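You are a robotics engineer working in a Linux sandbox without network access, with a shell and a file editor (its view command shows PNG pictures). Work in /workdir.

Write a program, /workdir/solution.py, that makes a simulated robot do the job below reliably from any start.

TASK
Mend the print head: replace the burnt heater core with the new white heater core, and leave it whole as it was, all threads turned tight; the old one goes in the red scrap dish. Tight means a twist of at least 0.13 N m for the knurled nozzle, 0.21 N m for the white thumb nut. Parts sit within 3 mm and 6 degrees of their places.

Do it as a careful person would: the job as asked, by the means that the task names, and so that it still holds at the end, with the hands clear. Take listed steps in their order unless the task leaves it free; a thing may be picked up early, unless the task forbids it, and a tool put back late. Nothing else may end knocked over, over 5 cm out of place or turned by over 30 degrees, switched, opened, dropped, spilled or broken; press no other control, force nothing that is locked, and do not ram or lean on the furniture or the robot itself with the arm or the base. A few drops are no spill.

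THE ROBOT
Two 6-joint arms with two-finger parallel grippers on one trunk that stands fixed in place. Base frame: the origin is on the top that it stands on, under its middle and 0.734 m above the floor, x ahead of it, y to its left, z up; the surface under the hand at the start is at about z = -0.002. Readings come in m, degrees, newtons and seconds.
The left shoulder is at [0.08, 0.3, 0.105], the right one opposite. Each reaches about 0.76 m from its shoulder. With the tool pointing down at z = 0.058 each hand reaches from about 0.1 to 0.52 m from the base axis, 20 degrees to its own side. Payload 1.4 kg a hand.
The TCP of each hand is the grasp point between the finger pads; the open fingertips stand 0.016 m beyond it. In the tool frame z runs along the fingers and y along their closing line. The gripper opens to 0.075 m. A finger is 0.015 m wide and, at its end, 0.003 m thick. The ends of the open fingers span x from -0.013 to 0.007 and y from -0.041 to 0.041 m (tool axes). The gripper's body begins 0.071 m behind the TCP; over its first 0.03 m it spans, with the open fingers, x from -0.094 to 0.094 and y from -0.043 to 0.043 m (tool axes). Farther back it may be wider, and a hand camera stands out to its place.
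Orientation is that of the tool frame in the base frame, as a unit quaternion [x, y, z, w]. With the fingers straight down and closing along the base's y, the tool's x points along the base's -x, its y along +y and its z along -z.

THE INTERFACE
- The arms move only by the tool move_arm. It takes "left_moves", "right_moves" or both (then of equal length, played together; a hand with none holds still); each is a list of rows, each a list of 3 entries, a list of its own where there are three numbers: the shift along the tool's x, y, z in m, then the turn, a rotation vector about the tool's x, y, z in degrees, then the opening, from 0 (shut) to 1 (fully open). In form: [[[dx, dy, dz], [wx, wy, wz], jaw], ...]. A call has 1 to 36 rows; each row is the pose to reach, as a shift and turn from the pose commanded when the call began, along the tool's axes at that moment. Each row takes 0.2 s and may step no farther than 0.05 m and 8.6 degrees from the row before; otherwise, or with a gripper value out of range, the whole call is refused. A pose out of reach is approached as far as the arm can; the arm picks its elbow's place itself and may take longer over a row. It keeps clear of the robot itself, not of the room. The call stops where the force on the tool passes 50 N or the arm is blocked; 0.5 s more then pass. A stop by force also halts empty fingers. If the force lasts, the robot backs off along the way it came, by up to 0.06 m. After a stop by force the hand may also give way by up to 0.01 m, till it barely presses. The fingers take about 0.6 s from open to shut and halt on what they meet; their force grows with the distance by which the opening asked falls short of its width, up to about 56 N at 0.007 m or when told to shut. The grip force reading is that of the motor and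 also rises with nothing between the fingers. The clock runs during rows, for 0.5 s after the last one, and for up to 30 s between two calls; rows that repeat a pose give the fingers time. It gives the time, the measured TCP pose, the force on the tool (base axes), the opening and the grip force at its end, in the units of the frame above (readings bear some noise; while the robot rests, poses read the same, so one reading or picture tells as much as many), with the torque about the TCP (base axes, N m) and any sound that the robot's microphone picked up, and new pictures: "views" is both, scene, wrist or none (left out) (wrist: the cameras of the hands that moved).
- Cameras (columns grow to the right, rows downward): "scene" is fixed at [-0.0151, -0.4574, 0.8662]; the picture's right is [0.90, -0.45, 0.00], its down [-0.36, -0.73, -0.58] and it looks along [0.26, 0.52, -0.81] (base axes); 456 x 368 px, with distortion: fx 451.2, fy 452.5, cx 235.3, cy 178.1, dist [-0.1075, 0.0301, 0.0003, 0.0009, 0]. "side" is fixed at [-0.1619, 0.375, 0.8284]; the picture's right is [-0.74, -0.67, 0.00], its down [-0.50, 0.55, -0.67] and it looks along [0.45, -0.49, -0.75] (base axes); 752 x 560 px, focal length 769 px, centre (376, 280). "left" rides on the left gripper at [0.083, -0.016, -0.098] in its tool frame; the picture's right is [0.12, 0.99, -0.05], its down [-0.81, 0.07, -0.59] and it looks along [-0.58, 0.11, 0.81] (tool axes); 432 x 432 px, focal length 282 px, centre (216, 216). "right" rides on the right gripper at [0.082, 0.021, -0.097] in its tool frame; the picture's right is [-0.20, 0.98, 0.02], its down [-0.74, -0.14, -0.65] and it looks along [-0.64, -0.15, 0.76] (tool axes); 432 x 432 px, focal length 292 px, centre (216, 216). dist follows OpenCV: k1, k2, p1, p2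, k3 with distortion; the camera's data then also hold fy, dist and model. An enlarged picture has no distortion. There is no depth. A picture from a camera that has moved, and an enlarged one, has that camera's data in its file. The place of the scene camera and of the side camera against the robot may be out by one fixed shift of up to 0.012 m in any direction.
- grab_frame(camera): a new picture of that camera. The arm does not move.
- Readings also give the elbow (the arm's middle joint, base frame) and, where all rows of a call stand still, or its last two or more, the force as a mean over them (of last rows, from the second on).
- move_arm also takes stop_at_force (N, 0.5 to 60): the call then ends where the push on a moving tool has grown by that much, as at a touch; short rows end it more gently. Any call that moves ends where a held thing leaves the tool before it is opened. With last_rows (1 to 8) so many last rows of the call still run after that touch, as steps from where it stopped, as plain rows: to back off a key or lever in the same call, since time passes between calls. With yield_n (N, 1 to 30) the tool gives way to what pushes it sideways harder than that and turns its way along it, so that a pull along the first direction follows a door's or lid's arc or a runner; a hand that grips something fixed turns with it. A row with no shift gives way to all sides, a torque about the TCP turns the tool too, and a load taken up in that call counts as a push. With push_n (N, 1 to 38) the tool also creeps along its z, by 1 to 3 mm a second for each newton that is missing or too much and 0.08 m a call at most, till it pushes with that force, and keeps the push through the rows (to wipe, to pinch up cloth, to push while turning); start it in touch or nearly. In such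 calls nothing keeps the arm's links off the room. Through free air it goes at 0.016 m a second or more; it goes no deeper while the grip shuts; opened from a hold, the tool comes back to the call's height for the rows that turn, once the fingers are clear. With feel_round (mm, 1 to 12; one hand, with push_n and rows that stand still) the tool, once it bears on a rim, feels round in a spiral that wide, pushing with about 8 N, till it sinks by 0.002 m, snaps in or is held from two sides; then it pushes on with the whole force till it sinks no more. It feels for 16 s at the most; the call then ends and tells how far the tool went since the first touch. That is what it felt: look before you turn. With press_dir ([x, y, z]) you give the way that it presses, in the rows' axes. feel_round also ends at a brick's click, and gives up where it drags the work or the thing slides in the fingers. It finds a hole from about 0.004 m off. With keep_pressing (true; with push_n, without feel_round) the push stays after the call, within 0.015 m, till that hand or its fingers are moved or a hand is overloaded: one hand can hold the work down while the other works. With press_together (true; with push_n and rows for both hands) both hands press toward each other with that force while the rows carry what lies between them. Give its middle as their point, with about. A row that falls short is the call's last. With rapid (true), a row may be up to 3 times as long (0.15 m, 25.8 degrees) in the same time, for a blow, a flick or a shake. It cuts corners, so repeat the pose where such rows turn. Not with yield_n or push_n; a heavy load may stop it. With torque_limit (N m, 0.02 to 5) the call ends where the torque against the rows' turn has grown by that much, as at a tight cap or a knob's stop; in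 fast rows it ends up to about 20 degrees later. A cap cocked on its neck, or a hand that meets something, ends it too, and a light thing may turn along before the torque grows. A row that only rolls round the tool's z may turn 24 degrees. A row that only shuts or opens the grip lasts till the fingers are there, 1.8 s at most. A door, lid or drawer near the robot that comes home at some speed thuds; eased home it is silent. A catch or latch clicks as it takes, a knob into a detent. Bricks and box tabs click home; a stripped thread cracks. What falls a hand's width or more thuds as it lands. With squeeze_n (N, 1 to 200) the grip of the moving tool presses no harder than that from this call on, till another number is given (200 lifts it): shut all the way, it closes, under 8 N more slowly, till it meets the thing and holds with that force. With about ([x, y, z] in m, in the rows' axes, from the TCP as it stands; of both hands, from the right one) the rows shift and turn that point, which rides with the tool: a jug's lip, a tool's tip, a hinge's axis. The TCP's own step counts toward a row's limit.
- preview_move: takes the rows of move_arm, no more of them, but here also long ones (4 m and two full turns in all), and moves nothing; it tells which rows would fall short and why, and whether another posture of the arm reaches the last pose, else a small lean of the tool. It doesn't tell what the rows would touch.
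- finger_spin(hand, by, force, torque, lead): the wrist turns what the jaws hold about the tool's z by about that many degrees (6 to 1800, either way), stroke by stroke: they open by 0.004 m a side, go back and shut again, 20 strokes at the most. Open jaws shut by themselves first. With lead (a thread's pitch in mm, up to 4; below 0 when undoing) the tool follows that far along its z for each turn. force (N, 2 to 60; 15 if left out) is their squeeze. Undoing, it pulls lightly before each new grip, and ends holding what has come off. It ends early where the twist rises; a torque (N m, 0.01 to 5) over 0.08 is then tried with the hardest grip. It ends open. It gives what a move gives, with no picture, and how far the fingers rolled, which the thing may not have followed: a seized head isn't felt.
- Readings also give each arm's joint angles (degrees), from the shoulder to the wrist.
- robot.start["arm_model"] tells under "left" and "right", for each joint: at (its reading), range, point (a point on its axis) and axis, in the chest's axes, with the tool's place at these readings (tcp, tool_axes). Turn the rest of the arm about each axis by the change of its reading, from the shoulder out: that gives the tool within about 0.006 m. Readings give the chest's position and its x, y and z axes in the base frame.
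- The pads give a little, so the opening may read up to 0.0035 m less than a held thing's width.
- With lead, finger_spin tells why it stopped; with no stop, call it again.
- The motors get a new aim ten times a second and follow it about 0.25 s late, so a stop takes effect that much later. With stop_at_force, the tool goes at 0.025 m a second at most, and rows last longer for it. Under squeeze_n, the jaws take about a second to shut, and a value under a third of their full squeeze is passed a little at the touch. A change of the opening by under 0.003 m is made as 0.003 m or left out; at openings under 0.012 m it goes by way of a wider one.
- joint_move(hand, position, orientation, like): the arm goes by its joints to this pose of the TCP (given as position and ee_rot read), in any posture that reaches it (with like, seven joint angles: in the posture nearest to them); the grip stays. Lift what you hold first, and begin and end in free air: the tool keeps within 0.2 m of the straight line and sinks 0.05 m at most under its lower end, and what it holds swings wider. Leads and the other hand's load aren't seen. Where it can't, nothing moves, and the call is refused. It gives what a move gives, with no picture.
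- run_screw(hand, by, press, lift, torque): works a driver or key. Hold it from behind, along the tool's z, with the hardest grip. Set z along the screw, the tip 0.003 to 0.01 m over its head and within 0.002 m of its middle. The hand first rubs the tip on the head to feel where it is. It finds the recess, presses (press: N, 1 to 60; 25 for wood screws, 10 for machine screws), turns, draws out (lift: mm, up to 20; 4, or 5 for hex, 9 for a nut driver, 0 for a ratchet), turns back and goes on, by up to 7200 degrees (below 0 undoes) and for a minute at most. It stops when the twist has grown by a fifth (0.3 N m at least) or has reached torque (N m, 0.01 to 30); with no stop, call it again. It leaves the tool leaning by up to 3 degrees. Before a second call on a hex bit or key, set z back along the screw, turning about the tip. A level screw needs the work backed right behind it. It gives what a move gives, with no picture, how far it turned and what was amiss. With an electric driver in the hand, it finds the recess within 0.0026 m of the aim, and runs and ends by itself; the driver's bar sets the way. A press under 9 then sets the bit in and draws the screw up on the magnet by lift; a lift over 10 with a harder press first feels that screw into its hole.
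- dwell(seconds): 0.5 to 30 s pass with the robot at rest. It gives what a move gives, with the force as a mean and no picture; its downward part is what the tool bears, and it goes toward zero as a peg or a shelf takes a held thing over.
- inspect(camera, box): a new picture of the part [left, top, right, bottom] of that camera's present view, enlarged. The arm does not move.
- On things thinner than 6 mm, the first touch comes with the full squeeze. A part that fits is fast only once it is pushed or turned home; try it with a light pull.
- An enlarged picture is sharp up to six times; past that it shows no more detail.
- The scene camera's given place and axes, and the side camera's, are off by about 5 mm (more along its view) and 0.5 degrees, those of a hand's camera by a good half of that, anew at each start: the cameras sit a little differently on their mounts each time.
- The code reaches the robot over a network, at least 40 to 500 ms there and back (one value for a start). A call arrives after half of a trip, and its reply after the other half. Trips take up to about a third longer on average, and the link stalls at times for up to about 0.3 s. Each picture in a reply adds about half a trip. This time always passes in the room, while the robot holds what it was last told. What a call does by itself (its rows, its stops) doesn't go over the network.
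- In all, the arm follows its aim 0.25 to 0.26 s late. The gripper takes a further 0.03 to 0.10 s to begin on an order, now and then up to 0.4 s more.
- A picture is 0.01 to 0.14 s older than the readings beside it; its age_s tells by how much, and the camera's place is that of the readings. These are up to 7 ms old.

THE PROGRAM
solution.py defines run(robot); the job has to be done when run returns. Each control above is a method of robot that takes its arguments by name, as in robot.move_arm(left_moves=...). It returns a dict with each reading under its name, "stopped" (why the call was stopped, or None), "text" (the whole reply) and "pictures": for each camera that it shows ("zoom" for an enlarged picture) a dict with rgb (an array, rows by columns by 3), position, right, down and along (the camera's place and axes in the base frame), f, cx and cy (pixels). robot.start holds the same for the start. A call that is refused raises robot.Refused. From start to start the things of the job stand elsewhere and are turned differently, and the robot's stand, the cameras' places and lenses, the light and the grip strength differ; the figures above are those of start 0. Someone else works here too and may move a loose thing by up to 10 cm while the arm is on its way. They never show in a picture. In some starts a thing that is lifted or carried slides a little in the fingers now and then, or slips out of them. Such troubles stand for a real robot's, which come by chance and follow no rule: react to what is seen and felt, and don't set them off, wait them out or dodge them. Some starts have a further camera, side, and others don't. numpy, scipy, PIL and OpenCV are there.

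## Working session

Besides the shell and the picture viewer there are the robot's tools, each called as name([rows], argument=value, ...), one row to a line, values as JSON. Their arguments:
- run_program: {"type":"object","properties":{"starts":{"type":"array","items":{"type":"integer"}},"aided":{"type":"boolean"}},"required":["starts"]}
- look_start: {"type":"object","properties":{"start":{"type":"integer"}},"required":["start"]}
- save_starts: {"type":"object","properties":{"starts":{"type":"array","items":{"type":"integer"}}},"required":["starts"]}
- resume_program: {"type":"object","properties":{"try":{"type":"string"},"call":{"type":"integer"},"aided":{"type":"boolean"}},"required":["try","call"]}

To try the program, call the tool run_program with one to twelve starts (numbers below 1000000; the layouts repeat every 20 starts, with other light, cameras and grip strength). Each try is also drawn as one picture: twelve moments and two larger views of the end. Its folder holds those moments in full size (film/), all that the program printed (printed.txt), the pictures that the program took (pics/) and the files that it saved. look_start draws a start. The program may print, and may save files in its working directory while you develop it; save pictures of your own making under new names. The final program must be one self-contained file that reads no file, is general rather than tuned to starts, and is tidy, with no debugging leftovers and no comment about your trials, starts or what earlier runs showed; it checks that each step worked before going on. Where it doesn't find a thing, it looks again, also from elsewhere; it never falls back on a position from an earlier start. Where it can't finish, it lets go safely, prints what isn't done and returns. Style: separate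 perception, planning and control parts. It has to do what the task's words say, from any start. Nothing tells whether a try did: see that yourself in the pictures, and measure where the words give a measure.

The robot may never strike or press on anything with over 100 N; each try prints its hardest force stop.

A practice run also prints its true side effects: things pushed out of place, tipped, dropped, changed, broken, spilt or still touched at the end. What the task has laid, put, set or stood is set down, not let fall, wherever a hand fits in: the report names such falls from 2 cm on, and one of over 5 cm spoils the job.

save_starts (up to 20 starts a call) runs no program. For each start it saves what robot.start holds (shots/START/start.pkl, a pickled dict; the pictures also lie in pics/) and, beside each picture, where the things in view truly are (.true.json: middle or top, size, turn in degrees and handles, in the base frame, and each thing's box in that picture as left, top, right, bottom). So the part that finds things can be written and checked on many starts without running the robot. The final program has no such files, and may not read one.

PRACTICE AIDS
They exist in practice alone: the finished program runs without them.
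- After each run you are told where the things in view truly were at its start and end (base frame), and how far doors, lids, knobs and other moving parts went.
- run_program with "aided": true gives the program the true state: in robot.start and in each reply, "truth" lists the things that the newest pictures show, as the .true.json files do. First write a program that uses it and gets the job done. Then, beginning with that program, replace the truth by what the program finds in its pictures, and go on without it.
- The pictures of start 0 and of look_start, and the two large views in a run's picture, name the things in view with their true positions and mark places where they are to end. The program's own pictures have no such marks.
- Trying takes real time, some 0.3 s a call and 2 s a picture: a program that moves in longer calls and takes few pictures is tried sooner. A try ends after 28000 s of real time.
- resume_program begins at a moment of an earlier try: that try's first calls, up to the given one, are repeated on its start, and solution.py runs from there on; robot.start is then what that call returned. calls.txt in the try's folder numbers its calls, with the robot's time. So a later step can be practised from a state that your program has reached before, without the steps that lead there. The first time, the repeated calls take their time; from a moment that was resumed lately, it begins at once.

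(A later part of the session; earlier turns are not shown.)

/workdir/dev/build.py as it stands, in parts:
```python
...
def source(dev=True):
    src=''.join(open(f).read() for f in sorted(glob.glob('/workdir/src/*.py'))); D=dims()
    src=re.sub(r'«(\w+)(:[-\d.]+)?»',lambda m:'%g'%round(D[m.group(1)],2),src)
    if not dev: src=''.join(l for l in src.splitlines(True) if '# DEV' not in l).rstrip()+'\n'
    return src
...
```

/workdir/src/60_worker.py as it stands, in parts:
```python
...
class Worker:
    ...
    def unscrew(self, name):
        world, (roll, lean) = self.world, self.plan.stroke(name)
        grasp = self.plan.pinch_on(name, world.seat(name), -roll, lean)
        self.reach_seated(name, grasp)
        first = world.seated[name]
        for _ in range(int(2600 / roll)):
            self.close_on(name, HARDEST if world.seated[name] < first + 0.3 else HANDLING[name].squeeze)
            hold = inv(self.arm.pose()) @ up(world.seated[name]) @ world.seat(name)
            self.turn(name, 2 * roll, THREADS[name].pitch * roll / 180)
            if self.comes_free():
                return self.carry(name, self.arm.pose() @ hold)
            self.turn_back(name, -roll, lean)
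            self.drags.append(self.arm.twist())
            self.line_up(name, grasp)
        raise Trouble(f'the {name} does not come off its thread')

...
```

```bash
cd /workdir && cat src/45_plan.py src/50_arm.py
```

```text
# ======================================================================================
# Planning: free space, grasps and paths
# ======================================================================================

class BenchMap:
    """The room above the bench, but for the head and the dish: space is free where a picture shows
    bare wood through it, and where it is hardly seen but lies over free space."""

    CELL, LAYER, LAYERS = 5.0, 12.0, 28

    def __init__(self, pictures, centre, world):
        self.grid, self.level = square_grid(centre, 680, self.CELL), world.level()
        masks = [np.dstack([picture.clear, bare_wood(picture)]) for picture in pictures]
        local = apply(inv(world.head @ world.scale()), np.dstack([self.grid, np.zeros(self.grid.shape[:2])]))
        known = (abs(local[..., :2] - [10, 12]) < [72, 55]).all(2) | (norm(self.grid - world.dish, axis=2) < 60)
        free, rooms = known, []
        for height in self.level + self.LAYER * np.arange(self.LAYERS):
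            seen, bare = np.moveaxis(sum(picture.from_above(mask, self.grid, height) > 0.9
                                         for picture, mask in zip(pictures, masks)), 2, 0)
            free = known | (bare > 0) | (free & (seen < 3))
            rooms.append(self.CELL * (distance_transform_edt(free) - distance_transform_edt(~free)))
        self.rooms = np.array(rooms, np.int16)

    def room(self, points):
        """How far each point is, on its level, from space that is not known to be free."""
        cells = np.clip(((points[..., :2] - self.grid[0, 0]) / self.CELL).round().astype(int), 0, len(self.grid) - 1)
        layers = np.clip((points[..., 2] - self.level) // self.LAYER, 0, self.LAYERS - 1).astype(int)
        return self.rooms[layers, cells[..., 0], cells[..., 1]]


def hand_points(jaw):
    """Points on the outside of the hand, in the tool frame."""
    finger = [(6, 3, 16), (-5, 3, 16), (-20, 4, -2), (6, 8, -12), (-34, 4, -16), (-47, 4, -31), (6, 21, -42)]
    fingers = [(x, side * (jaw / 2 + y), z) for x, y, z in finger for side in (-1, 1)]
    body = [(x, y, z) for x in np.linspace(-94, 100, 10) for y in (-45, -15, 15, 45)
            for z in (-56 if x < 0 else -71, -125)]
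    wrist = [(x, y, z) for x in (-85, -5) for y in (-40, 40) for z in (-170, -220)]
    return np.array(fingers + body + wrist)


class Planner:
    """Chooses where and how the hand goes."""

    LEANS = (0, 5, 10, 15, 20, 28, 36)
    ROLLS = np.arange(-105, 106, 15)

    def __init__(self, chain, world):
        self.chain, self.world, self.map = chain, world, None

    def jaw(self, name):
        """The opening with which to go round a part."""
        return HANDLING[name].width * self.world.width + 14

    def distance_to_things(self, points, but=None):
        """How far the points are from the head, the dish and the loose parts."""
        world = self.world
        local = apply(inv(world.head @ world.scale()), points)
        boxes = [((-62, 2, 0), (82, 26, 7)), ((-40, -34, 0), (60, 62, 13)), ((-26, -24, 0), (52, 53, 54)),
                 ((-23, -23, 0), (51, 25, 105))]
        distances = [norm(local - np.clip(local, low, high), axis=-1) for low, high in boxes]
        posts = [(world.dish, 55, 25)] if but != 'dish' else []
        for name, pose in world.loose.items():
            if name != but:
                corners = world.corners(name, pose)
                middle, radius = cv2.minEnclosingCircle(corners[:, :2].astype(np.float32))
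                posts.append((middle, radius, corners[:, 2].max() - world.level()))
        for middle, radius, height in posts:
            distances.append(np.maximum(norm(points[..., :2] - middle, axis=-1) - radius,
                                        points[..., 2] - world.level() - height))
        return np.min(distances, axis=0)

    def crowding(self, pose, jaw, but=None):
        """A cost that grows as the hand at this pose comes near anything but the thing named."""
        points = apply(pose, hand_points(jaw))
        cost = norm(np.clip(25 - self.map.room(points[points[:, 2] > self.world.level() + 25]), 0, 45)) / 3
        if but != 'head':
            cost += 3 * norm(np.clip(14 - self.distance_to_things(points, but), 0, 14))
        return cost

    def lookouts(self):
        """The views from aloft (see Arm.look_out) that cover the bench around and behind the head."""
        top = self.world.top()
        head = self.chain.inward * self.chain.bearing(top)
        far = np.clip((self.chain.distance(top) - 240) / 4.5, 5, 25)
        return ([(bearing, -25, 114) for bearing in (-35, 0, 35, 65) if abs(bearing - head) < 70]
                + [(min(head + 10, 55), far, 114), (head - 10, far, -114)]
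                + [(bearing, -25, -114) for bearing in (65, 35, 0) if abs(bearing - head) < 50])

    def viewpoint(self, roll, height):
        """A tool pose this high above the head from which the camera sees all of it."""
        top = self.world.top()
        bearing, short = self.chain.bearing(top), max(0.0, 0.4 * (self.chain.distance(top) - 340))
        return pinch(top + apply(spin(bearing), (-short, 0, height)), bearing + roll)

    def pinch_on(self, name, pose, roll, lean):
        """The tool's pose for gripping the upright part."""
        tip = HANDLING[name].tip * self.world.height + 5 * np.sin(np.radians(lean))
        return pinch(pose[:3, 3] + [0, 0, tip], self.chain.bearing(pose[:3, 3]) + roll, lean)

    def lift(self, name):
        """How far above its seat a part is clear of the head."""
        return HANDLING[name].entry * self.world.height + 5

    def best(self, options):
        """Of the options (cost, poses) the first pose of the cheapest whose poses are all in reach."""
        for _, poses in sorted(options, key=lambda option: option[0]):
            if all(self.chain.reaches(pose) for pose in poses):
                log('best cost', _, 'lean', 180 - tilt(poses[0]), 'q', self.chain.posture(poses[0]))  # DEV
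                return poses[0]
        raise Trouble('a place is out of reach')

    def grasps(self, name, pose, leans=LEANS):
        """The ways (cost, tool pose) to grip the upright part.  Straight ones are cheapest; the duct
        is gripped across its arm, best with its ear toward the camera."""
        ways = []
        for roll in self.ROLLS:
            off = abs(wrap(self.chain.bearing(pose[:3, 3]) + roll - heading(-pose[:3, 0]))) * (name == 'duct')
            if not 47 < off < 133:
                ways += [(0.5 * lean + 0.03 * abs(roll) + 0.1 * off, self.pinch_on(name, pose, roll, lean))
                         for lean in leans]
        return ways

    def grasp_on_head(self, name):
        lift = up(self.lift(name))
        return self.best([(cost + 0.3 * self.crowding(tool, self.jaw(name), 'head'), [tool, lift @ tool])
                          for cost, tool in self.grasps(name, self.world.seat(name))])

    def stroke(self, name):
        """How far to roll either way, and how far to lean, for turning a threaded part."""
        raised, strokes = up(self.lift(name)) @ self.world.seat(name), []
        for lean in self.LEANS:
            roll = 0
            while roll <= 105 and all(self.chain.reaches(self.pinch_on(name, raised, way * roll, lean))
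                                      for way in (-1, 1)):
                roll += 15
            strokes.append((roll - 15, lean))
            if roll > 105:
                break
        roll, lean = max(strokes, key=lambda stroke: stroke[0] - 2 * stroke[1])
        if roll < 30:
            raise Trouble(f'the {name} is out of reach')
        log('stroke', name, strokes, roll, lean)  # DEV
        return roll, lean

    def turns(self, pose):
        """The tool poses, one for each roll, that put the held part there at whatever turn."""
        back = inv(self.world.hold)
        now = self.chain.roll(pose @ back)
        return [nudge(pose, [0, 0, 0, 0, 0, roll - now]) @ back for roll in self.ROLLS]

    def grasp_on_bench(self, name):
        """A grasp of the loose part with which it can also be put on its seat."""
        pose, lift = self.world.loose[name], up(self.lift(name))
        least = self.stroke(name)[1] if name in THREADS else 180 - tilt(self.grasp_on_head(name))
        options = []
        for cost, tool in self.grasps(name, pose, [lean for lean in self.LEANS if lean > least - 1]):
            seated = [lift @ self.world.seat(name) @ inv(pose) @ tool] if name == 'duct' else []
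            options.append((cost + self.crowding(tool, self.jaw(name), name), [tool, up(20) @ tool, *seated]))
        return self.best(options)

    def seating(self, name):
        """The pose on its seat to which to bring the held part; a round part may stand at any turn."""
        seat, options = self.world.seat(name), []
        if name == 'duct':
            return seat
        for tool in self.turns(seat):
            roll = self.chain.roll(tool)
            cost = -roll if name in THREADS else 0.1 * abs(roll) + self.crowding(tool, self.jaw(name), 'head')
            options.append((cost, [tool, up(self.lift(name) - 5) @ tool]))
        return self.best(options) @ self.world.hold

    def setting_down(self, spots, but=None):
        """The tool pose that stands the held part on the best of the spots (cost, place)."""
        world = self.world
        return self.best([(cost + 0.05 * abs(roll) + self.crowding(tool, self.jaw(world.held), but),
                           [tool, up(30) @ tool])
                          for cost, place in spots
                          for roll, tool in zip(self.ROLLS, self.turns(frame(place)))])

    def parking_spots(self, avoid):
        """Free spots (cost, place) of the bench near the head, away from the places to avoid."""
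        world = self.world
        places = square_grid(world.top(), 300, 15).reshape(-1, 2)
        places = np.c_[places, np.full(len(places), world.level())]
        need = 62 if world.held == 'duct' else 30
        room = np.minimum(self.map.room(places), self.distance_to_things(places))
        for place in avoid:
            room = np.minimum(room, norm(places - place, axis=1) - 20)
        reach = norm(places[:, :2] - self.chain.points[0, :2], axis=1)
        away = norm(places[:, :2] - world.top()[:2], axis=1)
        cost = (0.08 * abs(away - 150) + 0.5 * np.maximum(abs(reach - 280) - 80, 0)
                + 0.4 * np.maximum(need + 25 - room, 0) + 4 * np.maximum(need - room, 0)
                + 0.3 * np.maximum(110 - self.map.room(places + [0, 0, 90]), 0))
        return [(cost[i], places[i]) for i in np.argsort(cost)[:12] if room[i] > 0.6 * need]

    def route(self, start, end, jaw):
        """Poses from start up, over and down to end, clear of the head and of tall things."""
        chain = self.chain
        turn = chain.roll(end) - chain.roll(start) + wrap(chain.bearing(end[:3, 3]) - chain.bearing(start[:3, 3]))
        step, routes = np.r_[end[:2, 3] - start[:2, 3], 0, 0, 0, turn], []
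        for extra in (0, 60, 130, 200):
            height = max(self.world.top()[2] + 38 + extra, end[2, 3])
            first, last = up(height - start[2, 3]) @ start, up(height - end[2, 3]) @ end
            cost = max(self.crowding(nudge(first, step * t), jaw, 'head') for t in np.linspace(0, 1, 9))
            routes.append((cost + 0.25 * extra, [first, nudge(first, step / 2), last, end]))
        log('route', [round(r[0]) for r in routes])  # DEV
        return min(routes, key=lambda route: route[0])[1]


# ======================================================================================
# Control: one arm
# ======================================================================================

class Arm:
    """Plays joint paths as rows of move_arm and keeps the commanded joints (aim) in step."""

    WIDE = 75.0
    ALOFT = 380.0
    STIFFNESS = np.array([1.45, 1.45, 1.45, 0.17, 0.17, 0.17])  # N m a degree

    def __init__(self, robot, side):
        self.robot, self.side, self.chain = robot, side, Chain(robot.start, side)
        self.take(robot.start)
        self.aim, self.jaw = self.q.copy(), min(self.opening, self.WIDE)
        self.forget_bias()

    def take(self, reply):
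        def read(name):
            return np.array(reply[f'{self.side}_{name}'], float)
        self.read = frame(read('position') * 1e3, Rotation.from_quat(read('ee_rot')).as_rotvec(degrees=True))
        self.q = self.chain.solve(self.read, read('joint angles')[JOINTS], as_read=True)
        self.force = read('mean force' if f'{self.side}_mean force' in reply else 'wrist_force')
        self.torque, self.opening, self.text = read('torque'), float(read('opening')) * 1e3, reply.get('text', '')
        self.reply = reply  # DEV

    def forget_bias(self):
        """bias is how far the tool was last seen from where the calibration puts it, trim how much
        farther than its goal it has to be sent."""
        self.bias, self.trim, self.goal = np.zeros(6), np.zeros(6), self.chain.true_pose(self.aim)

    def correct(self, tool):
        self.bias = gap(tool, self.chain.true_pose(self.q))

    def pose(self):
        """Where the tool is by the joint readings and the last look."""
        return nudge(self.chain.true_pose(self.q), self.bias)

    def lag(self):
        """How far the tool is held off its goal."""
        return gap(self.pose(), self.goal)

    def twist(self):
        """The torque against a clockwise turn, from its reading and from how far the wrist gives."""
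        give = gap(self.read, self.chain.read_pose(self.aim))[5]
        return (self.torque[2] + 0.125 * give) / 2

    def play(self, path, jaws=None, **options):
        """Runs the joint path, with an opening for each point of it."""
        path, jaws = list(path), [self.jaw] * len(path) if jaws is None else list(jaws)
        while path:
            back, steps = inv(self.chain.read_pose(self.aim)), [np.zeros(6)]
            for q in path[:36]:
                step = gap(back @ self.chain.read_pose(q), np.eye(4))
                if norm(step[3:] - steps[-1][3:]) > 180:
                    step[3:] *= 1 - 360 / norm(step[3:])
                steps.append(step)
            rows = [[(step[:3] / 1e3).tolist(), step[3:].tolist(), float(np.clip(jaw / self.WIDE, 0, 1))]
                    for step, jaw in zip(steps[1:], jaws)]
            strides = norm(np.diff(steps, axis=0).reshape(-1, 2, 3), axis=2)
            rapid = {'rapid': True} if (strides > [48, 8.3]).any() else {}
            reply = self.robot.move_arm(**{f'{self.side}_moves': rows}, **rapid, **options)
            self.take(reply)
            self.aim, self.jaw = path[len(rows) - 1], jaws[len(rows) - 1]
            del path[:len(rows)], jaws[:len(rows)]
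            if reply['stopped'] or 'out of reach' in self.text:
                self.aim, self.goal, self.trim = self.q.copy(), self.pose(), np.zeros(6)
                raise Trouble(f"a move was cut short ({reply['stopped'] or 'out of reach'})")

    def follow(self, poses, jaws=None, shake=0.0):
        """Goes through the poses, one a row; a dying shake at the end lets the joints' friction go."""
        path = [self.aim]
        for pose in poses:
            path.append(self.chain.solve(nudge(pose, self.trim - self.bias), path[-1]))
        if shake:
            swing = shake * np.array([0.6, 1, -1, 1, 1, 1])
            path += [path[-1] + swing * (1 - i / 8) * (-1) ** i for i in range(9)]
        self.goal = poses[-1]
        self.play(path[1:], jaws and (jaws + jaws[-1:] * len(path))[:len(path) - 1])

    def move(self, pose, pace=20, shake=0.0):
        self.follow(line(self.goal, pose, pace) + [pose], shake=shake)

    def settle(self, pose, within=0.7):
        """Brings the tool to the pose as nearly as its friction lets it."""
        for _ in range(3):
            self.move(pose, 8, shake=0.7)
            miss = self.lag()[:3]
            if norm(miss) < within:
                return
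            if norm(miss) > 7:
                raise Trouble('something is in the way of the hand')
            self.trim[:3] -= 0.7 * miss

    def relax(self):
        """Stops pushing against whatever holds the tool."""
        self.trim = np.zeros(6)
        self.move(self.pose())

    def push(self, force):
        """Bears straight down with about this force, without tipping the soft wrist."""
        tool, points, axes = self.chain.links(self.q)
        torques = np.cross(axes, tool[:3, 3] - points) @ [0, 0, -force] / 1e3
        self.swing(self.chain.solve(nudge(self.goal, self.trim - self.bias), self.q) + torques / self.STIFFNESS, 0.2)

    def grip(self, jaw, **options):
        self.play([self.aim] * 2, [jaw] * 2, **options)

    def swing(self, q, speed=1.0):
        """Goes straight, joint by joint, to the readings q."""
        count = int(max(abs(q - self.aim) / [7, 5, 5, 5, 7, 16]) / speed) + 1
        self.play([*np.linspace(self.aim, q, count + 1)[1:], q])

    def high_over(self, place):
        """The leaning pose, above everything on the bench, from which the hand comes down to a place."""
        bearing, reach = self.chain.bearing(place), np.clip(self.chain.distance(place), 230, 340)
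        return pinch(self.chain.points[0] * [1, 1, 0] + apply(spin(bearing), (reach, 0, self.ALOFT)), bearing, 45)

    def is_aloft(self):
        return self.goal[2, 3] > self.ALOFT - 50

    def rise(self):
        if not self.is_aloft():
            self.move(up(max(0.0, 160 - self.goal[2, 3])) @ self.goal)
            self.move(self.high_over(self.goal[:3, 3]), 30)

    def swing_aloft(self, q):
        """Swings to q; the hand hangs lowest halfway through a roll, so the arm is raised there."""
        if abs(q[5] - self.aim[5]) > 60:
            self.swing((q + self.aim) / 2 - [0, 0, 12, 0, 0, 0])
        self.swing(q)
        self.forget_bias()

    def look_out(self, bearing, shoulder, wrist):
        """Holds the camera high over the bench at an inward bearing, looking outward with the wrist
        at 114 and inward at -114.  With the shoulder at -10 the elbow stays over the base."""
        self.rise()
        self.swing_aloft(np.array([bearing, shoulder, 51 - shoulder, 84, 90, wrist], float))

    def come_down(self, pose):
        self.swing_aloft(self.chain.posture(self.high_over(pose[:3, 3])))
        self.move(pose)
```

```bash
cd /workdir && cat src/30_tracker.py src/35_spotting.py src/40_kin.py; cat dev/hooks.py dev/build.py dev/full.py dev/ed.py dev/lg.sh
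```

```text
# ======================================================================================
# Perception: fitting models to pictures
# ======================================================================================

def tone(rgb):
    """Log colour with brightness played down: its differences hardly depend on the light."""
    mix = np.array([[0.2, 0.2, 0.2], [1, -1, 0], [0.5, 0.5, -1]], np.float32)
    return np.log(np.asarray(rgb, np.float32) + 20) @ mix.T


def wood_like(rgb, wood):
    """Which pixels have the hue of the wood, in light or in shadow."""
    def hue(colour):
        colour = np.asarray(colour, np.float32) + 3
        return np.log(colour[..., :2] / colour[..., 1:])

    rgb, own = cv2.GaussianBlur(rgb.astype(np.float32), (0, 0), 0.8), hue(wood)
    along, across = np.moveaxis(hue(rgb) @ np.array([own, own[::-1] * [-1, 1]]).T / (own @ own), 2, 0)
    brightness = rgb.sum(2) / np.sum(wood)
    return (along > 0.7) & (along < 1.6) & (abs(across) < 0.2) & (brightness > 0.35) & (brightness < 1.8)


class Picture:
    """A picture of a hand camera; clear tells which pixels the hand leaves free."""

    def __init__(self, data, wood):
        self.rgb, self.f = np.ascontiguousarray(data['rgb'], np.uint8), data['f']
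        self.centre = np.array([data['cx'], data['cy']]) - 0.5
        self.size = np.array(self.rgb.shape[1::-1])
        if data.get('dist') is not None:
            ideal = np.array([[self.f, 0, self.centre[0]], [0, self.f, self.centre[1]], [0, 0, 1]])
            lens = ideal.copy()
            lens[1, 1] = data.get('fy', self.f)
            self.rgb = cv2.undistort(self.rgb, lens, np.array(data['dist'], float), None, ideal)
        axes = Rotation.from_matrix(np.c_[data['right'], data['down'], data['along']])
        self.pose = frame(np.array(data['position']) * 1e3, axes.as_rotvec(degrees=True))
        self.woody, self.clear = wood_like(self.rgb, wood), np.ones(self.rgb.shape[:2], bool)
        self.wood = np.median(self.rgb[self.woody], axis=0) if self.woody.mean() > 0.1 else wood

    def silhouette(self, placed, margin):
        """Which pixels lie on the placed solids or within margin pixels of them."""
        mask = np.zeros(self.rgb.shape[:2], np.uint8)
        for solid, pose, _ in placed:
            cv2.fillConvexPoly(mask, cv2.convexHull(self.project(apply(pose, solid.points)).astype(np.int32)), 1)
        return cv2.dilate(mask, np.ones((2 * margin + 1, 2 * margin + 1))) > 0

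    def from_above(self, image, grid, height):
        """What the image holds for a grid of places at this height; zero outside the picture."""
        pixels = self.pixels(np.dstack([grid, np.full(grid.shape[:2], height)])).astype(np.float32)
        return cv2.remap(image.astype(np.float32), pixels, None, cv2.INTER_LINEAR)

    def project(self, points):
        """Pixels of points in the camera's frame."""
        return self.f * points[..., :2] / np.maximum(points[..., 2:], 5) + self.centre

    def rays(self, pixels):
        flat = (np.asarray(pixels) - self.centre) / self.f
        return np.concatenate([flat, np.ones(flat.shape[:-1] + (1,))], -1)

    def pixels(self, points):
        """Pixels of points in the world."""
        return self.project(apply(inv(self.pose), points))

    def on_level(self, pixels, height):
        """The points of the world at this height that the pixels show."""
        rays = self.rays(pixels) @ self.pose[:3, :3].T
        return self.pose[:3, 3] + rays * (height - self.pose[2, 3]) / np.minimum(rays[..., 2:], -1e-3)

    def holds(self, pixels, border=0):
        return ((pixels >= border) & (pixels <= self.size - 1 - border)).all(-1)


def solids_at(poses):
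    """The placed solids (solid, pose, body) of bodies at the given poses."""
    return [(solid, pose, body) for body, pose in poses.items() for solid in SHAPES[body]]


def first_hit(picture, placed, pixels):
    """For each pixel the index of the nearest of the placed solids, or -1."""
    rays = picture.rays(pixels)
    depth, index = np.full(len(pixels), np.inf), np.full(len(pixels), -1)
    for k, (solid, pose, _) in enumerate(placed):
        corners = picture.project(apply(pose, solid.points))
        near = np.flatnonzero(((pixels >= corners.min(0)) & (pixels <= corners.max(0))).all(1))
        if not len(near):
            continue
        back, normals = inv(pose), solid.planes[:, :3]
        slope = rays[near] @ (normals @ back[:3, :3]).T
        at = -(normals @ back[:3, 3] + solid.planes[:, 3]) / np.where(slope == 0, 1e-12, slope)
        enter, leave = np.where(slope < 0, at, 0).max(1), np.where(slope >= 0, at, np.inf).min(1)
        hit = (enter < leave) & (enter < depth[near])
        depth[near[hit]], index[near[hit]] = enter[hit], k
    return index


def outline(picture, placed, wanted):
    """Samples of the visible outlines of the wanted bodies, with the change of tone across each."""
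    parts = []
    for k, (solid, pose, body) in enumerate(placed):
        points = apply(pose, solid.points)
        if body not in wanted or solid.weight <= 0 or points[:, 2].min() < 10:
            continue
        corners = picture.project(points)
        i = cv2.convexHull(corners.astype(np.float32), returnPoints=False)[:, 0]
        j = np.roll(i, -1)
        sides = corners[j] - corners[i]
        lengths = norm(sides, axis=1) + 1e-9
        ends = np.r_[0, np.cumsum(lengths)]
        count = int(np.clip(ends[-1] / 5, 12, 400))
        along = (np.arange(count) + 0.5) * ends[-1] / count
        e = np.searchsorted(ends, along) - 1
        i, j, t = i[e], j[e], (along - ends[e]) / lengths[e]
        pixel = corners[i] + t[:, None] * sides[e]
        t = (t / points[j, 2] / (t / points[j, 2] + (1 - t) / points[i, 2]))[:, None]
        parts.append(dict(solid=np.full(count, k), pixel=pixel,
                          i=i, j=j, t=t,  # DEV
                          normal=np.c_[sides[e, 1], -sides[e, 0]] / lengths[e, None],
                          point=solid.points[i] * (1 - t) + solid.points[j] * t,
                          weight=np.full(count, solid.weight), body=np.full(count, body, object)))
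    if not parts:
        return None
    edges = {key: np.concatenate([p[key] for p in parts]) for key in parts[0]}
    edges = subset(edges, picture.holds(edges['pixel'], 5))
    probes = np.vstack([edges['pixel'] + d * edges['normal'] for d in (-2.5, -0.3, 0.3, 2.5)])
    deep, inside, outside, beyond = first_hit(picture, placed, probes).reshape(4, -1)
    names = np.array([solid.colour for solid, _, _ in placed] + ['wood'])
    tones = tone([COLOURS[name] for name in names[:-1]] + [picture.wood])
    edges['step'] = tones[edges['solid']] - tones[beyond]
    edges = subset(edges, (inside == edges['solid']) & (names[deep] == names[inside])
                   & (names[outside] == names[beyond]) & (norm(edges['step'], axis=1) > 0.22))
    return edges if len(edges['solid']) > 5 else None


def subset(table, keep):
    return {key: column[keep] for key, column in table.items()}


def find_edges(image, edges, reach):
    """Along each normal, the nearest change of tone of the expected kind: pixels, and which exist."""
    pixel, normal = edges['pixel'], edges['normal']
    offsets = np.arange(-int(reach) - 5, int(reach) + 5.1, 0.5)
    profile = 0
    for beside in range(-2, 3):
        start = pixel + beside * normal[:, ::-1] * [-1, 1]
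        grid = (start[:, None] + offsets[None, :, None] * normal[:, None]).astype(np.float32)
        profile = profile + cv2.remap(image, grid[..., 0], grid[..., 1], cv2.INTER_LINEAR,
                                      borderMode=cv2.BORDER_REPLICATE) / 5
    change = -6 * gaussian_filter1d(tone(profile), 2.4, axis=1, order=1, mode='nearest')
    size = norm(edges['step'], axis=1)[:, None]
    like = np.einsum('nsc,nc->ns', change, edges['step'] / size)
    unlike = np.sqrt(np.maximum((change ** 2).sum(2) - like ** 2, 0))
    match = (like - 0.35 * unlike) / size
    peak = (match >= np.roll(match, 1, 1)) & (match > np.roll(match, -1, 1)) & (abs(offsets) <= reach)
    score = np.where(peak, np.minimum(match, 0.7) * np.exp(-0.5 * (offsets / reach) ** 2), 0)
    best = np.clip(score.argmax(1), 8, len(offsets) - 9)
    window = profile[np.arange(len(best))[:, None], best[:, None] + np.arange(-8, 9)]
    contrast = window[:, 2:5].mean(1) - window[:, -5:-2].mean(1)
    slope = np.maximum(-np.diff(np.einsum('nsc,nc->ns', window, contrast), axis=1), 0)[:, 2:-2]
    slope = np.maximum(slope - 0.25 * slope.max(1, keepdims=True), 0) + 1e-9
    shift = offsets[best] + slope @ (np.arange(12) - 5.5) / 2 / slope.sum(1)
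    return pixel + shift[:, None] * normal, score.max(1) > 0.13


def slide(picture, edges, reach):
    """The shift, in pixels, at which the outline meets most changes of tone, and how well it does."""
    small = cv2.GaussianBlur(tone(cv2.pyrDown(picture.rgb)), (0, 0), 1.5)
    reach = int(min(reach, picture.size.min()) / 2)
    slopes = np.pad(np.dstack(np.gradient(small, axis=(1, 0))), [(reach, reach), (reach, reach), (0, 0)])
    edges = subset(edges, slice(None, None, 1 + len(edges['pixel']) // 150))
    score = 0
    for (u, v), normal, step in zip((edges['pixel'] / 2).round().astype(int), edges['normal'], edges['step']):
        expected = (-4.5 * np.outer(normal, step) / (step @ step)).astype(np.float32).ravel()
        score = score + np.clip(slopes[v:v + 2 * reach + 1, u:u + 2 * reach + 1] @ expected, 0, 0.5)
    best = np.unravel_index(score.argmax(), score.shape)
    return 2.0 * (np.array(best[::-1]) - reach), 2 * score.max() / len(edges['pixel'])


def fit(picture, poses, wanted, spread, reaches):
    """Finds the parameters x, expected within +-spread of zero, that lay the outlines on the picture.

    poses(x) maps the names of bodies to their poses in the camera.  Gives x and the share of the
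    wanted bodies' outlines that was met.
    """
    x, prior = np.zeros(len(spread)), 1 / np.square(np.array(spread, float))
    image, share = picture.rgb.astype(np.float32), 0.0
    for reach in reaches:
        edges = outline(picture, solids_at(poses(x)), wanted)
        if edges is None:
            return x, 0.0
        edges['seen'], found = find_edges(image, edges, reach)
        met = subset(edges, found)
        groups = [(body, met['body'] == body) for body in wanted]

        def misses(values):
            placed, points = poses(values), np.empty_like(met['point'])
            for body, rows in groups:
                points[rows] = apply(placed[body], met['point'][rows])
            return ((picture.project(points) - met['seen']) * met['normal']).sum(1)

        for tolerance in (reach / 2, reach / 4):
            miss, base = misses(x), x
            slopes = np.array([(misses(x + 1e-3 * e) - miss) / 1e-3 for e in np.eye(len(x))]).T
            for _ in range(6):
                left = miss + slopes @ (x - base)
                weight = 0.3 * met['weight'] / (1 + (left / tolerance) ** 2) ** 1.5 / max(tolerance, 1) ** 2
                x = x - np.linalg.solve(slopes.T @ (slopes * weight[:, None]) + np.diag(prior),
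                                        slopes.T @ (weight * left) + prior * x)
        close = abs(misses(x)) < 1.2 + picture.f / 600
        share = met['weight'][close].sum() / edges['weight'].sum()
        edges['r'] = np.full(len(found), 99.0); edges['r'][found] = misses(x)  # DEV
    picture.__dict__.setdefault('fits', {})[tuple(wanted)] = {k: edges[k] for k in ('pixel', 'r')}  # DEV
    return x, share


# ======================================================================================
# Perception: first guesses from wide pictures
# ======================================================================================

def resemblance(picture, poses, body):
    """How well, from -1 to 1, the colours on and around a body agree with those of the models."""
    placed = solids_at(poses)
    corners = np.vstack([picture.project(apply(poses[body], solid.points)) for solid in SHAPES[body]])
    pixels = corners.min(0) + square_grid((0.5, 0.5), 0.625, 0.05).reshape(-1, 2) * np.ptp(corners, axis=0)
    pixels = pixels[picture.holds(pixels)].round().astype(int)
    pixels = pixels[picture.clear[pixels[:, 1], pixels[:, 0]]]
    if len(pixels) < 400:
        return -1.0
    tones = tone([COLOURS[solid.colour] for solid, _, _ in placed] + [picture.wood])
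    expected, seen = tones[first_hit(picture, placed, pixels)], tone(picture.rgb[pixels[:, 1], pixels[:, 0]])
    expected, seen = expected - expected.mean(0), seen - seen.mean(0)
    return float((expected * seen).sum() / (norm(expected) * norm(seen) + 1e-6))


def patches(mask, least):
    """The outlines of the mask's patches of at least so many pixels."""
    found, _ = cv2.findContours(mask.astype(np.uint8), cv2.RETR_EXTERNAL, cv2.CHAIN_APPROX_NONE)
    return [patch[:, 0] for patch in found if cv2.contourArea(patch) >= least]


def bare_wood(picture):
    """Which pixels show the bare bench."""
    mask = cv2.morphologyEx((picture.woody & picture.clear).astype(np.uint8), cv2.MORPH_OPEN, np.ones((3, 3)))
    _, labels, stats, _ = cv2.connectedComponentsWithStats(mask, connectivity=4)
    return (mask > 0) & (stats[labels, cv2.CC_STAT_AREA] > 600)


def red_things(picture):
    red, green, blue = np.moveaxis(picture.rgb + 5.0, 2, 0)
    return (red > 1.8 * green) & (red > 1.5 * blue) & (blue > 0.55 * green) & picture.clear


def head_guesses(picture, scale):
    """Poses of the whole head that explain a blue patch as its cover, the best first."""
    red, green, blue = np.moveaxis(picture.rgb + 10.0, 2, 0)
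    view, sketch, guesses = inv(picture.pose), 'sketch of the head', []
    for patch in patches((blue > 1.5 * red) & (blue > 1.2 * green), 20):
        place = picture.on_level(patch.mean(0), 90)
        width = np.sqrt(cv2.contourArea(patch)) * apply(view, place)[2] / picture.f
        if 16 < width < 50 and norm(place) < 900:
            poses = [frame(place - [0, 0, 90], (0, 0, yaw)) for yaw in range(0, 360, 10)]
            scores = [resemblance(picture, {sketch: view @ pose @ scale}, sketch) for pose in poses]
            guesses.append((max(scores), poses[np.argmax(scores)]))
    return [pose for score, pose in sorted(guesses, key=lambda guess: -guess[0]) if score > 0.45]


def find_dish(pictures, grid, level):
    """The middle of the red patch that is most like the square dish, or None."""
    seen = sum(picture.from_above(picture.clear, grid, level + 15) for picture in pictures)
    red = sum(picture.from_above(red_things(picture), grid, level + 15) for picture in pictures)
    mask = cv2.morphologyEx((red > 0.5 * seen + 0.1).astype(np.uint8), cv2.MORPH_OPEN, np.ones((3, 3)))
    best, best_score = None, 0.6
    for patch in patches(mask, 100):
        rim = grid[patch[:, 1], patch[:, 0]].astype(np.float32)
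        middle, sides, _ = cv2.minAreaRect(rim)
        score = cv2.contourArea(rim) / max(sides) ** 2
        log('red', np.array(middle), np.array(sides), score)  # DEV
        if 55 < min(sides) and max(sides) < 115 and score > best_score:
            best, best_score = np.array(middle), score
    return best


def part_guesses(picture, name, grid, level):
    """Places where the picture shows a spot of the part's colour, the best first."""
    step = tone(COLOURS[SHAPES[name][0].colour]) - tone(picture.wood)
    change = (tone(picture.rgb) - tone(picture.wood)) / norm(step)
    like = change @ step / norm(step)
    unlike = np.sqrt(np.maximum((change ** 2).sum(2) - like ** 2, 0))
    likeness = np.clip(np.minimum(like, 2.5 - like) - 0.7 * unlike - 0.2, 0, 0.5) * picture.clear
    likeness = picture.from_above(likeness, grid, level + 8)
    bare = picture.from_above(bare_wood(picture), grid, level)
    size = HANDLING[name].width / norm(grid[0, 1] - grid[0, 0])
    score = cv2.GaussianBlur(likeness, (0, 0), 0.35 * size) - cv2.GaussianBlur(likeness, (0, 0), size)
    score *= cv2.GaussianBlur(bare, (0, 0), size) ** 2
    peaks = (score > 0.01) & (score == cv2.dilate(score, np.ones((int(2 * size), int(2 * size)))))
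    log('peaks', np.sort(score[peaks])[::-1][:4] * 100)  # DEV
    return grid[peaks][np.argsort(-score[peaks])]


# ======================================================================================
# Planning: kinematics and their calibration
# ======================================================================================

JOINTS = [0, 1, 3, 4, 5, 6]


class Chain:
    """One arm's kinematics, as read and as it truly stands (joint offsets and sag under weight)."""

    SAG = np.array([0, 0.03, 0.15, 0.6, 0.3, 0])
    SAG_SPREAD = np.array([0.01, 0.08, 0.15, 0.6, 0.6, 0.01])

    def __init__(self, start, side):
        model = start['arm_model'][side]
        chest = np.array([0, 0, start['chest position'][2]])
        self.home = np.array(model['at'])[JOINTS]
        self.low, self.high = (np.array(model['range'])[JOINTS] + [3.5, -3.5]).T
        self.points = (np.array(model['point'])[JOINTS] + chest) * 1e3
        self.axes = np.array(model['axis'])[JOINTS]
        self.axes /= norm(self.axes, axis=1)[:, None]
        axes = Rotation.from_matrix(np.array(model['tool_axes']).T)
        self.tool = frame((np.array(model['tcp']) + chest) * 1e3, axes.as_rotvec(degrees=True))
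        self.inward = np.sign(self.axes[0, 2])
        self.offset, self.sag = np.zeros(6), np.zeros(6)

    def links(self, q):
        """The tool's pose, and a point and the axis of each joint."""
        pose, points, axes = np.eye(4), np.empty((6, 3)), np.empty((6, 3))
        for i in range(6):
            points[i], axes[i] = apply(pose, self.points[i]), pose[:3, :3] @ self.axes[i]
            step = frame(turn=self.axes[i] * (q[i] - self.home[i]))
            step[:3, 3] = self.points[i] - step[:3, :3] @ self.points[i]
            pose = pose @ step
        return pose @ self.tool, points, axes

    def read_pose(self, q):
        return self.links(q)[0]

    def load(self, q):
        """The torque of the arm's weight at each joint, roughly, in N m."""
        tool, p, axes = self.links(q)
        centres = np.array([p[0], (p[1] + p[2]) / 2, 0.35 * p[2] + 0.65 * p[3], p[4], p[5],
                            apply(tool, (-30, 0, -90))])
        weights = np.array([0, 12, 14, 4, 4, 7.0])
        levers = np.array([weights[i:] @ (centres[i:] - p[i]) for i in range(6)]) / 1e3
        return levers[:, 0] * axes[:, 1] - levers[:, 1] * axes[:, 0]

    def bent(self, q):
        return q + self.offset + self.sag * self.load(q)

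    def true_pose(self, q):
        return self.read_pose(self.bent(q))

    def solve(self, pose, q, as_read=False):
        """Joint readings that bring the tool to the pose; at a joint's end the tool leans instead."""
        q, scale = np.array(q, float), np.array([1, 1, 1, 0.2, 0.2, 0.2])
        low, high = (self.low - 10, self.high + 10) if as_read else (self.low, self.high)
        for _ in range(60):
            now, points, axes = self.links(q if as_read else self.bent(q))
            error = gap(pose, now) * scale
            slopes = np.c_[np.radians(np.cross(axes, now[:3, 3] - points)), axes].T * scale[:, None]
            free = np.ones(6, bool)
            for _ in range(3):
                part, step = slopes[:, free], np.zeros(6)
                step[free] = np.linalg.solve(part.T @ part + 1e-4 * np.eye(free.sum()), part.T @ error)
                blocked = ((q >= high) & (step > 0)) | ((q <= low) & (step < 0))
                if not blocked.any():
                    break
                free &= ~blocked
            largest = abs(step).max()
            q = np.clip(q + step * 15 / max(largest, 15), low, high)
            if largest < 2e-3:
                break
        return q

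    def posture(self, pose):
        """The joint readings for the pose, with the elbow up."""
        roll = np.clip(-self.inward * self.roll(pose), -110, 110)
        return self.solve(pose, [self.inward * self.bearing(pose[:3, 3]), 25, 78, 70, 90, roll])

    def reaches(self, pose):
        miss = gap(pose, self.true_pose(self.posture(pose)))
        return norm(miss[:3]) < 0.5 and norm(miss[3:]) < 0.7

    def bearing(self, position):
        return heading(np.asarray(position)[:2] - self.points[0, :2])

    def roll(self, pose):
        """How far the hand is turned from looking straight away from the shoulder."""
        return wrap(heading(pose[:3, 1]) - 90 - self.bearing(pose[:3, 3]))

    def distance(self, position):
        return norm(np.asarray(position)[:2] - self.points[0, :2])


def calibrate(chain, views, mount, pivot):
    """Sets the chain's offsets and sag from views of the head, each the joint readings and the pose
    in the camera of a head of unit width.  Gives the head's pose and width."""
    loads = [chain.load(q) for q, _ in views]
    last = chain.read_pose(views[-1][0]) @ mount @ views[-1][1]

    def misses(x):
        head, rows = frame(x[12:15], (0, 0, x[15])) @ pivot, []
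        for (q, unit), load in zip(views, loads):
            camera = chain.read_pose(q + x[:6] + x[6:12] * load) @ mount
            miss = gap(camera @ frame(unit[:3, 3] * (x[16] - 1)) @ unit @ pivot, head)
            ray = head[:3, 3] - camera[:3, 3]
            far = max(1.0, norm(unit[:3, 3]) / 280)
            across = miss[:3] - (1 - 1 / far ** 2) * ray * (miss[:3] @ ray) / (ray @ ray)
            rows += [across / (0.5 * far), miss[3:] / (0.17 * far ** 2)]
        return np.r_[np.ravel(rows), x[:6] / 2, (x[6:12] - chain.SAG) / chain.SAG_SPREAD,
                     x[14] / 6, (x[16] - 0.96) / 0.06]

    start = np.r_[chain.offset, chain.SAG, last[:2, 3], 0, heading(last[:3, 0]), 0.96]
    x = least_squares(misses, start, loss='soft_l1', f_scale=2).x
    chain.offset, chain.sag = x[:6], x[6:12]
    chain.misses = misses(x)[:6 * len(views)].reshape(-1, 6)  # DEV
    return frame(x[12:15], (0, 0, x[15])), x[16]


# ---- dev hooks
import pickle, time, sys, traceback, os
np.set_printoptions(precision=2, suppress=True, linewidth=200)
PICS = []; CALLS = [0]; T0 = time.time()
def log(*a):
    with open('log.txt', 'a') as f: print('[%d p%d]' % (CALLS[0], len(PICS) - 1), *[('%.2f' % x if isinstance(x, (float, np.floating)) else x) for x in a], file=f)
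class Spy:
    def __init__(s, r): s.r = r; s.start = r.start; s.Refused = r.Refused; s.truth = r.start.get('truth')
    def __getattr__(s, n):
        def call(**kw):
            CALLS[0] += 1; d = getattr(s.r, n)(**kw); s.truth = d.get('truth')
            extra = [l for l in d['text'].split('\n') if not l.startswith(('left_', 'right_', 'chest', 'time', 'left joints', 'right joints')) and 'times; it has' not in l and 'stops so far' not in l and l.strip() not in ('', 'taken')]
            if d.get('stopped') or extra: log('REPLY', n, d.get('stopped'), extra)
            return d
        return call
_shoot = Eye.shoot
def shoot(s, *a, **k):
    p = _shoot(s, *a, **k); f = sys._getframe(1); p.name = f.f_code.co_name + '<' + f.f_back.f_code.co_name + '<' + f.f_back.f_back.f_code.co_name; w = s.world
    p.state = dict(q=s.arm.q.copy(), head=w.head, width=w.width, height=w.height, mount=s.mount.copy(), seated=dict(w.seated), loose=dict(w.loose), held=w.held, hold=w.hold, dish=w.dish, truth=s.arm.robot.truth, guess=p.pose.copy(), call=CALLS[0], side=s.arm.side, wood=s.wood); p.opening = s.arm.opening; PICS.append(p); return p
Eye.shoot = shoot
MOVES = []; _play = Arm.play
def play(s, *a, **k):
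    _play(s, *a, **k); MOVES.append(dict(call=CALLS[0], aim=s.aim.copy(), q=s.q.copy(), F=s.force, T=s.torque, o=s.opening, t=s.reply['time'], pose=s.pose(), goal=s.goal))
Arm.play = play
def show(a, tag):
    log(tag, 't', a.reply['time'], 'e', gap(a.read, a.chain.read_pose(a.aim)), 'q6 %.0f' % a.q[5], 'F', a.force, 'T', a.torque, 'o', a.opening, a.reply[a.side + '_gripper_force'])
def thing(truth, name): return next((t for t in truth if t['name'] == name and 'centre' in t), None)
class Pk(pickle.Pickler):
    def persistent_id(s, o):
        if isinstance(o, Spy): return 'robot'
        if isinstance(o, type) and globals().get(o.__name__) is o and o.__module__ == __name__: return o.__name__
class Up(pickle.Unpickler):
    def persistent_load(s, i): return s.robot if i == 'robot' else globals()[i]
OUT = {}
def checkpoint(obj, tag):
    with open('ck_%s.pkl' % tag, 'wb') as f: Pk(f).dump((obj, CALLS[0], OUT))
    log('CHECKPOINT', tag, 'call', CALLS[0], 't', MOVES and MOVES[-1]['t'])
    if tag == STOP: raise SystemError('stop')
STOP = None
def restore(robot, path):
    u = Up(open(path, 'rb')); u.robot = robot; obj, CALLS[0], o = u.load(); OUT.update(o); return obj
main = run
def run(robot):
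    robot = Spy(robot); OUT.update({k: dict(v) for k, v in robot.start.get('pictures', {}).items() if k in ('scene', 'side')})
    try: main(robot)
    except SystemError: pass
    except Exception: log(traceback.format_exc()); print(traceback.format_exc()[-600:])
    finally:
        pickle.dump(MOVES, open('moves.pkl', 'wb'))
        pickle.dump([dict(p.__dict__, kind='pic', woody=np.packbits(p.woody), clear=np.packbits(p.clear)) for p in PICS], open('log.pkl', 'wb')); log('real s', time.time() - T0, 'cpu', time.process_time())
import glob,re,sys,json,os
def dims():
    src=''.join(open(f).read() for f in sorted(glob.glob('/workdir/src/*.py')))
    D={k:float(v) for k,v in re.findall(r'«(\w+):([-\d.]+)»',src)}
    if os.path.exists('/workdir/dev/dims.json'): D.update({k:v for k,v in json.load(open('/workdir/dev/dims.json')).items() if k in D})
    return D
def source(dev=True):
    src=''.join(open(f).read() for f in sorted(glob.glob('/workdir/src/*.py'))); D=dims()
    src=re.sub(r'«(\w+)(:[-\d.]+)?»',lambda m:'%g'%round(D[m.group(1)],2),src)
    if not dev: src=''.join(l for l in src.splitlines(True) if '# DEV' not in l).rstrip()+'\n'
    return src
if __name__=='__main__':
    s=source(len(sys.argv)>1)
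    if len(sys.argv)>1: s+=open('/workdir/dev/hooks.py').read()+''.join(open(f).read() for f in sys.argv[1:])
    compile(s,'s','exec'); open('/workdir/solution.py','w').write(s); open('/workdir/dev/sol.py','w').write(source())
import glob
def _f(key): 
    f=glob.glob('/workdir/src/*%s*.py'%key); assert len(f)==1,(key,f); return f[0]
def sub(key,old,new):
    f=_f(key); s=open(f).read(); assert s.count(old)==1,(key,s.count(old),old); open(f,'w').write(s.replace(old,new))
def span(key,a,b,new):
    f=_f(key); s=open(f).read(); assert s.count(a)==1,(key,s.count(a),a); i=s.index(a); j=s.index(b,i+1) if b else len(s); open(f,'w').write(s[:i]+new+s[j:])
#!/bin/bash
cat /workdir/runs/$1/log.txt | grep -a -v -E "${2:-zzzz}" | sed -e 's/, \[0.0[0-9]*, 0.0[0-9]*, 0.0[0-9]*\])//' -e 's/ t [0-9.]* e/ e/' -e 's/   */ /g' | cut -c1-${3:-150}
```

```bash
cd /workdir && sed -i 's/close_on(name, HARDEST/close_on(name, self.HARDEST/' src/60_worker.py && grep -n HARDEST src/60_worker.py
cat > dev/check.py <<'E'
# static check: undefined globals, attributes used on self/eye/arm/plan/world that no class defines, unused names
import ast,builtins,sys,symtable,re
sys.path.insert(0,'/workdir/dev'); import build
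src=build.source(False); tree=ast.parse(src)
top=symtable.symtable(src,'s','exec'); G={s.get_name() for s in top.get_symbols() if s.is_assigned() or s.is_imported() or s.is_namespace()}|set(dir(builtins))
def walk(t):
    for s in t.get_symbols():
        if s.is_global() and s.is_referenced() and s.get_name() not in G: print('undefined',s.get_name(),'in',t.get_name())
        if t.get_type()=='function' and s.is_local() and s.is_assigned() and not s.is_referenced() and s.get_name()!='_' and not any(c.lookup(s.get_name()).is_free() for c in t.get_children() if s.get_name() in c.get_identifiers()): print('unused local',s.get_name(),'in',t.get_name())
    for c in t.get_children(): walk(c)
walk(top)
C={}
for c in tree.body:
    if isinstance(c,ast.ClassDef):
        a=set()
        for n in ast.walk(c):
            if isinstance(n,ast.FunctionDef): a.add(n.name)
            if isinstance(n,ast.Attribute) and isinstance(n.ctx,ast.Store) and isinstance(n.value,ast.Name) and n.value.id=='self': a.add(n.attr)
        for n in c.body:
            if isinstance(n,ast.Assign):
                a|={x.id for x in ast.walk(n) if isinstance(x,ast.Name) and isinstance(x.ctx,ast.Store)}
        C[c.name]=a
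V={'eye':'Eye','arm':'Arm','plan':'Planner','world':'World','worker':'Worker','chain':'Chain','picture':'Picture','map':'BenchMap','job':'Job'}
for c in tree.body:
    for n in ast.walk(c):
        if isinstance(n,ast.Attribute):
            o=n.value.id if isinstance(n.value,ast.Name) else n.value.attr if isinstance(n.value,ast.Attribute) else None
            k=c.name if o=='self' else V.get(o)
            if k in C and n.attr not in C[k] and n.attr!='__dict__': print('attr?',o,n.attr,'line',n.lineno)
for name in (set().union(*C.values())|G)-set(dir(builtins)):
    if len(re.findall(r'\b%s\b'%name,src))<2 and name not in('run',): print('unused',name)
print('long lines',[i+1 for i,l in enumerate(src.split('\n')) if len(l)>120], 'lines',src.count('\n'))
E
python3 dev/check.py; for s in 13 12 1; do echo == $s; dev/lg.sh 023_start$s 'head |mount|cal ' 170 | tail -32; done
```

```text
6:    LIGHT, FIRM, HARDEST = 12, 40, 200  # squeezes; under the light one the fingers slip on a seated thread
229:            self.close_on(name, self.HARDEST if world.seated[name] < first + 0.3 else HANDLING[name].squeeze)
338:                self.close_on(name, self.HARDEST)
unused local a in lathe
unused local corner in block
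undefined self in top
unused local sketch in head_guesses
unused local centres in load
unused local weights in load
unused local local in distance_to_things
unused local lift in grasp_on_head
unused local now in turns
unused local least in grasp_on_bench
unused local world in setting_down
unused local swing in follow
unused local pose in turn_back
long lines [697, 1572] lines 1650
== 13
[64 p27] guess [532.5 95. ]
[65 p28] fit new core 0.99 0.86 [ 0.07 -0.16 -0.82 -0. 0. 0. ]
[71 p31] red [342.93 206.59] [90.7 90.21] 0.90
[71 p31] STEP take off the nut
[71 p31] CHECKPOINT 3 call 71 t 104.30
[71 p31] stroke nut [(-15, 0), (-15, 5), (75, 10), (75, 15), (75, 20), (75, 28), (75, 36)] 75 10
[74 p31] route [16, 35, 57, 74]
[78 p33] fit nut 0.85 0.75 [-0.01 0. 0.38 0. -0.01 0. ]
[78 p33] line up nut 0.38 [0.33 1.02 4.22 0.03 0.37 0.05] bias [ 0.27 -0.21 -0.33 -0.29 0.28 0.08]
[82 p34] fit nut 0.83 0.71 [-0.01 -0. 0.05 0. -0.01 0. ]
[82 p34] line up nut 0.43 [-0.14 0.59 -0.12 0.09 0.15 0.02] bias [ 0.67 -0.02 -0.09 -0.27 0.31 0.04]
[82 p34] Traceback (most recent call last):
 File "solution.py", line 1724, in run
 try: main(robot)
 ~~~~^^^^^^^
 File "solution.py", line 1672, in run
 job.attempt(*steps[0][1:])
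 ~~~~~~~~~~~^^^^^^^^^^^^^^^
 File "solution.py", line 1649, in attempt
 return action(*arguments)
 File "solution.py", line 1618, in remove
 worker.take_off(name)
 ~~~~~~~~~~~~~~~^^^^^^
 File "solution.py", line 1463, in take_off
 (self.unscrew if name in THREADS else self.pull_off)(name)
 ~~~~~~~~~~~~~~~~~~~~~~~~~~~~~~~~~~~~~~~~~~~~~~~~~~~~^^^^^^
 File "solution.py", line 1439, in unscrew
 self.close_on(name, HARDEST if world.seated[name] < first + 0.3 else HANDLING[name].squeeze)
 ^^^^^^^
NameError: name 'HARDEST' is not defined. Did you mean: 'self.HARDEST'?

[82 p34] real s 104.61 cpu 8.48
== 12
[52 p20] guess [267.5 82.5]
[53 p21] fit new core 0.97 0.81 [ 0.06 0.1 -0.82 0. -0. 0. ]
[66 p27] red [ 107.02 -104.5 ] [79.99 82.1 ] 0.89
[66 p27] STEP take off the nut
[66 p27] CHECKPOINT 3 call 66 t 95.50
[66 p27] stroke nut [(105, 0)] 105 0
[69 p27] route [0, 15, 34, 53]
[73 p29] fit nut 0.85 0.76 [-0.01 -0.01 0.92 0.01 -0.01 0. ]
[73 p29] line up nut 0.92 [-0.08 0.04 7.96 0.07 0.09 -0.12] bias [-0.47 0.52 1.04 0.06 0.21 0.04]
[75 p30] fit nut 0.86 0.74 [-0.01 -0.01 0.07 0.01 -0.01 0. ]
[75 p30] line up nut 1.00 [ 0.79 -0.37 0.15 -0.1 -0.15 -0.42] bias [-0.1 -0.09 1.16 0.08 0.12 -0.16]
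[75 p30] Traceback (most recent call last):
 File "solution.py", line 1724, in run
 try: main(robot)
 ~~~~^^^^^^^
 File "solution.py", line 1672, in run
 job.attempt(*steps[0][1:])
 ~~~~~~~~~~~^^^^^^^^^^^^^^^
 File "solution.py", line 1649, in attempt
 return action(*arguments)
 File "solution.py", line 1618, in remove
 worker.take_off(name)
 ~~~~~~~~~~~~~~~^^^^^^
 File "solution.py", line 1463, in take_off
 (self.unscrew if name in THREADS else self.pull_off)(name)
 ~~~~~~~~~~~~~~~~~~~~~~~~~~~~~~~~~~~~~~~~~~~~~~~~~~~~^^^^^^
 File "solution.py", line 1439, in unscrew
 self.close_on(name, HARDEST if world.seated[name] < first + 0.3 else HANDLING[name].squeeze)
 ^^^^^^^
NameError: name 'HARDEST' is not defined. Did you mean: 'self.HARDEST'?

[75 p30] real s 94.14 cpu 8.59
== 1
[64 p26] red [416.25 221.25] [17.5 47.5] 0.29
[64 p26] red [ 165.92 -194.66] [78.43 76.01] 0.88
[64 p26] red [ 151.25 -458.75] [113.14 56.57] 0.29
[64 p26] STEP take off the nut
[64 p26] CHECKPOINT 3 call 64 t 119.10
[64 p26] stroke nut [(105, 0)] 105 0
[67 p26] route [3, 18, 32, 50]
[71 p28] fit nut 0.88 0.83 [-0. -0. -0.6 0.01 -0. 0. ]
[71 p28] line up nut -0.60 [-0.28 -0.74 9.8 0.12 -0.15 -0.13] bias [ 0.23 -0.53 0.32 0.3 -0.18 -0.18]
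[73 p29] fit nut 0.84 0.82 [-0.01 -0.01 -0.04 0.01 -0. -0. ]
[73 p29] line up nut -0.64 [-0.47 -0.43 -0.03 -0.19 -0.01 0.17] bias [-0.03 -0.19 0.22 0.19 -0.13 -0.13]
[73 p29] Traceback (most recent call last):
 File "solution.py", line 1724, in run
 try: main(robot)
 ~~~~^^^^^^^
 File "solution.py", line 1672, in run
 job.attempt(*steps[0][1:])
 ~~~~~~~~~~~^^^^^^^^^^^^^^^
 File "solution.py", line 1649, in attempt
 return action(*arguments)
 File "solution.py", line 1618, in remove
 worker.take_off(name)
 ~~~~~~~~~~~~~~~^^^^^^
 File "solution.py", line 1463, in take_off
 (self.unscrew if name in THREADS else self.pull_off)(name)
 ~~~~~~~~~~~~~~~~~~~~~~~~~~~~~~~~~~~~~~~~~~~~~~~~~~~~^^^^^^
 File "solution.py", line 1439, in unscrew
 self.close_on(name, HARDEST if world.seated[name] < first + 0.3 else HANDLING[name].squeeze)
 ^^^^^^^
NameError: name 'HARDEST' is not defined. Did you mean: 'self.HARDEST'?

[73 p29] real s 110.87 cpu 8.41
```

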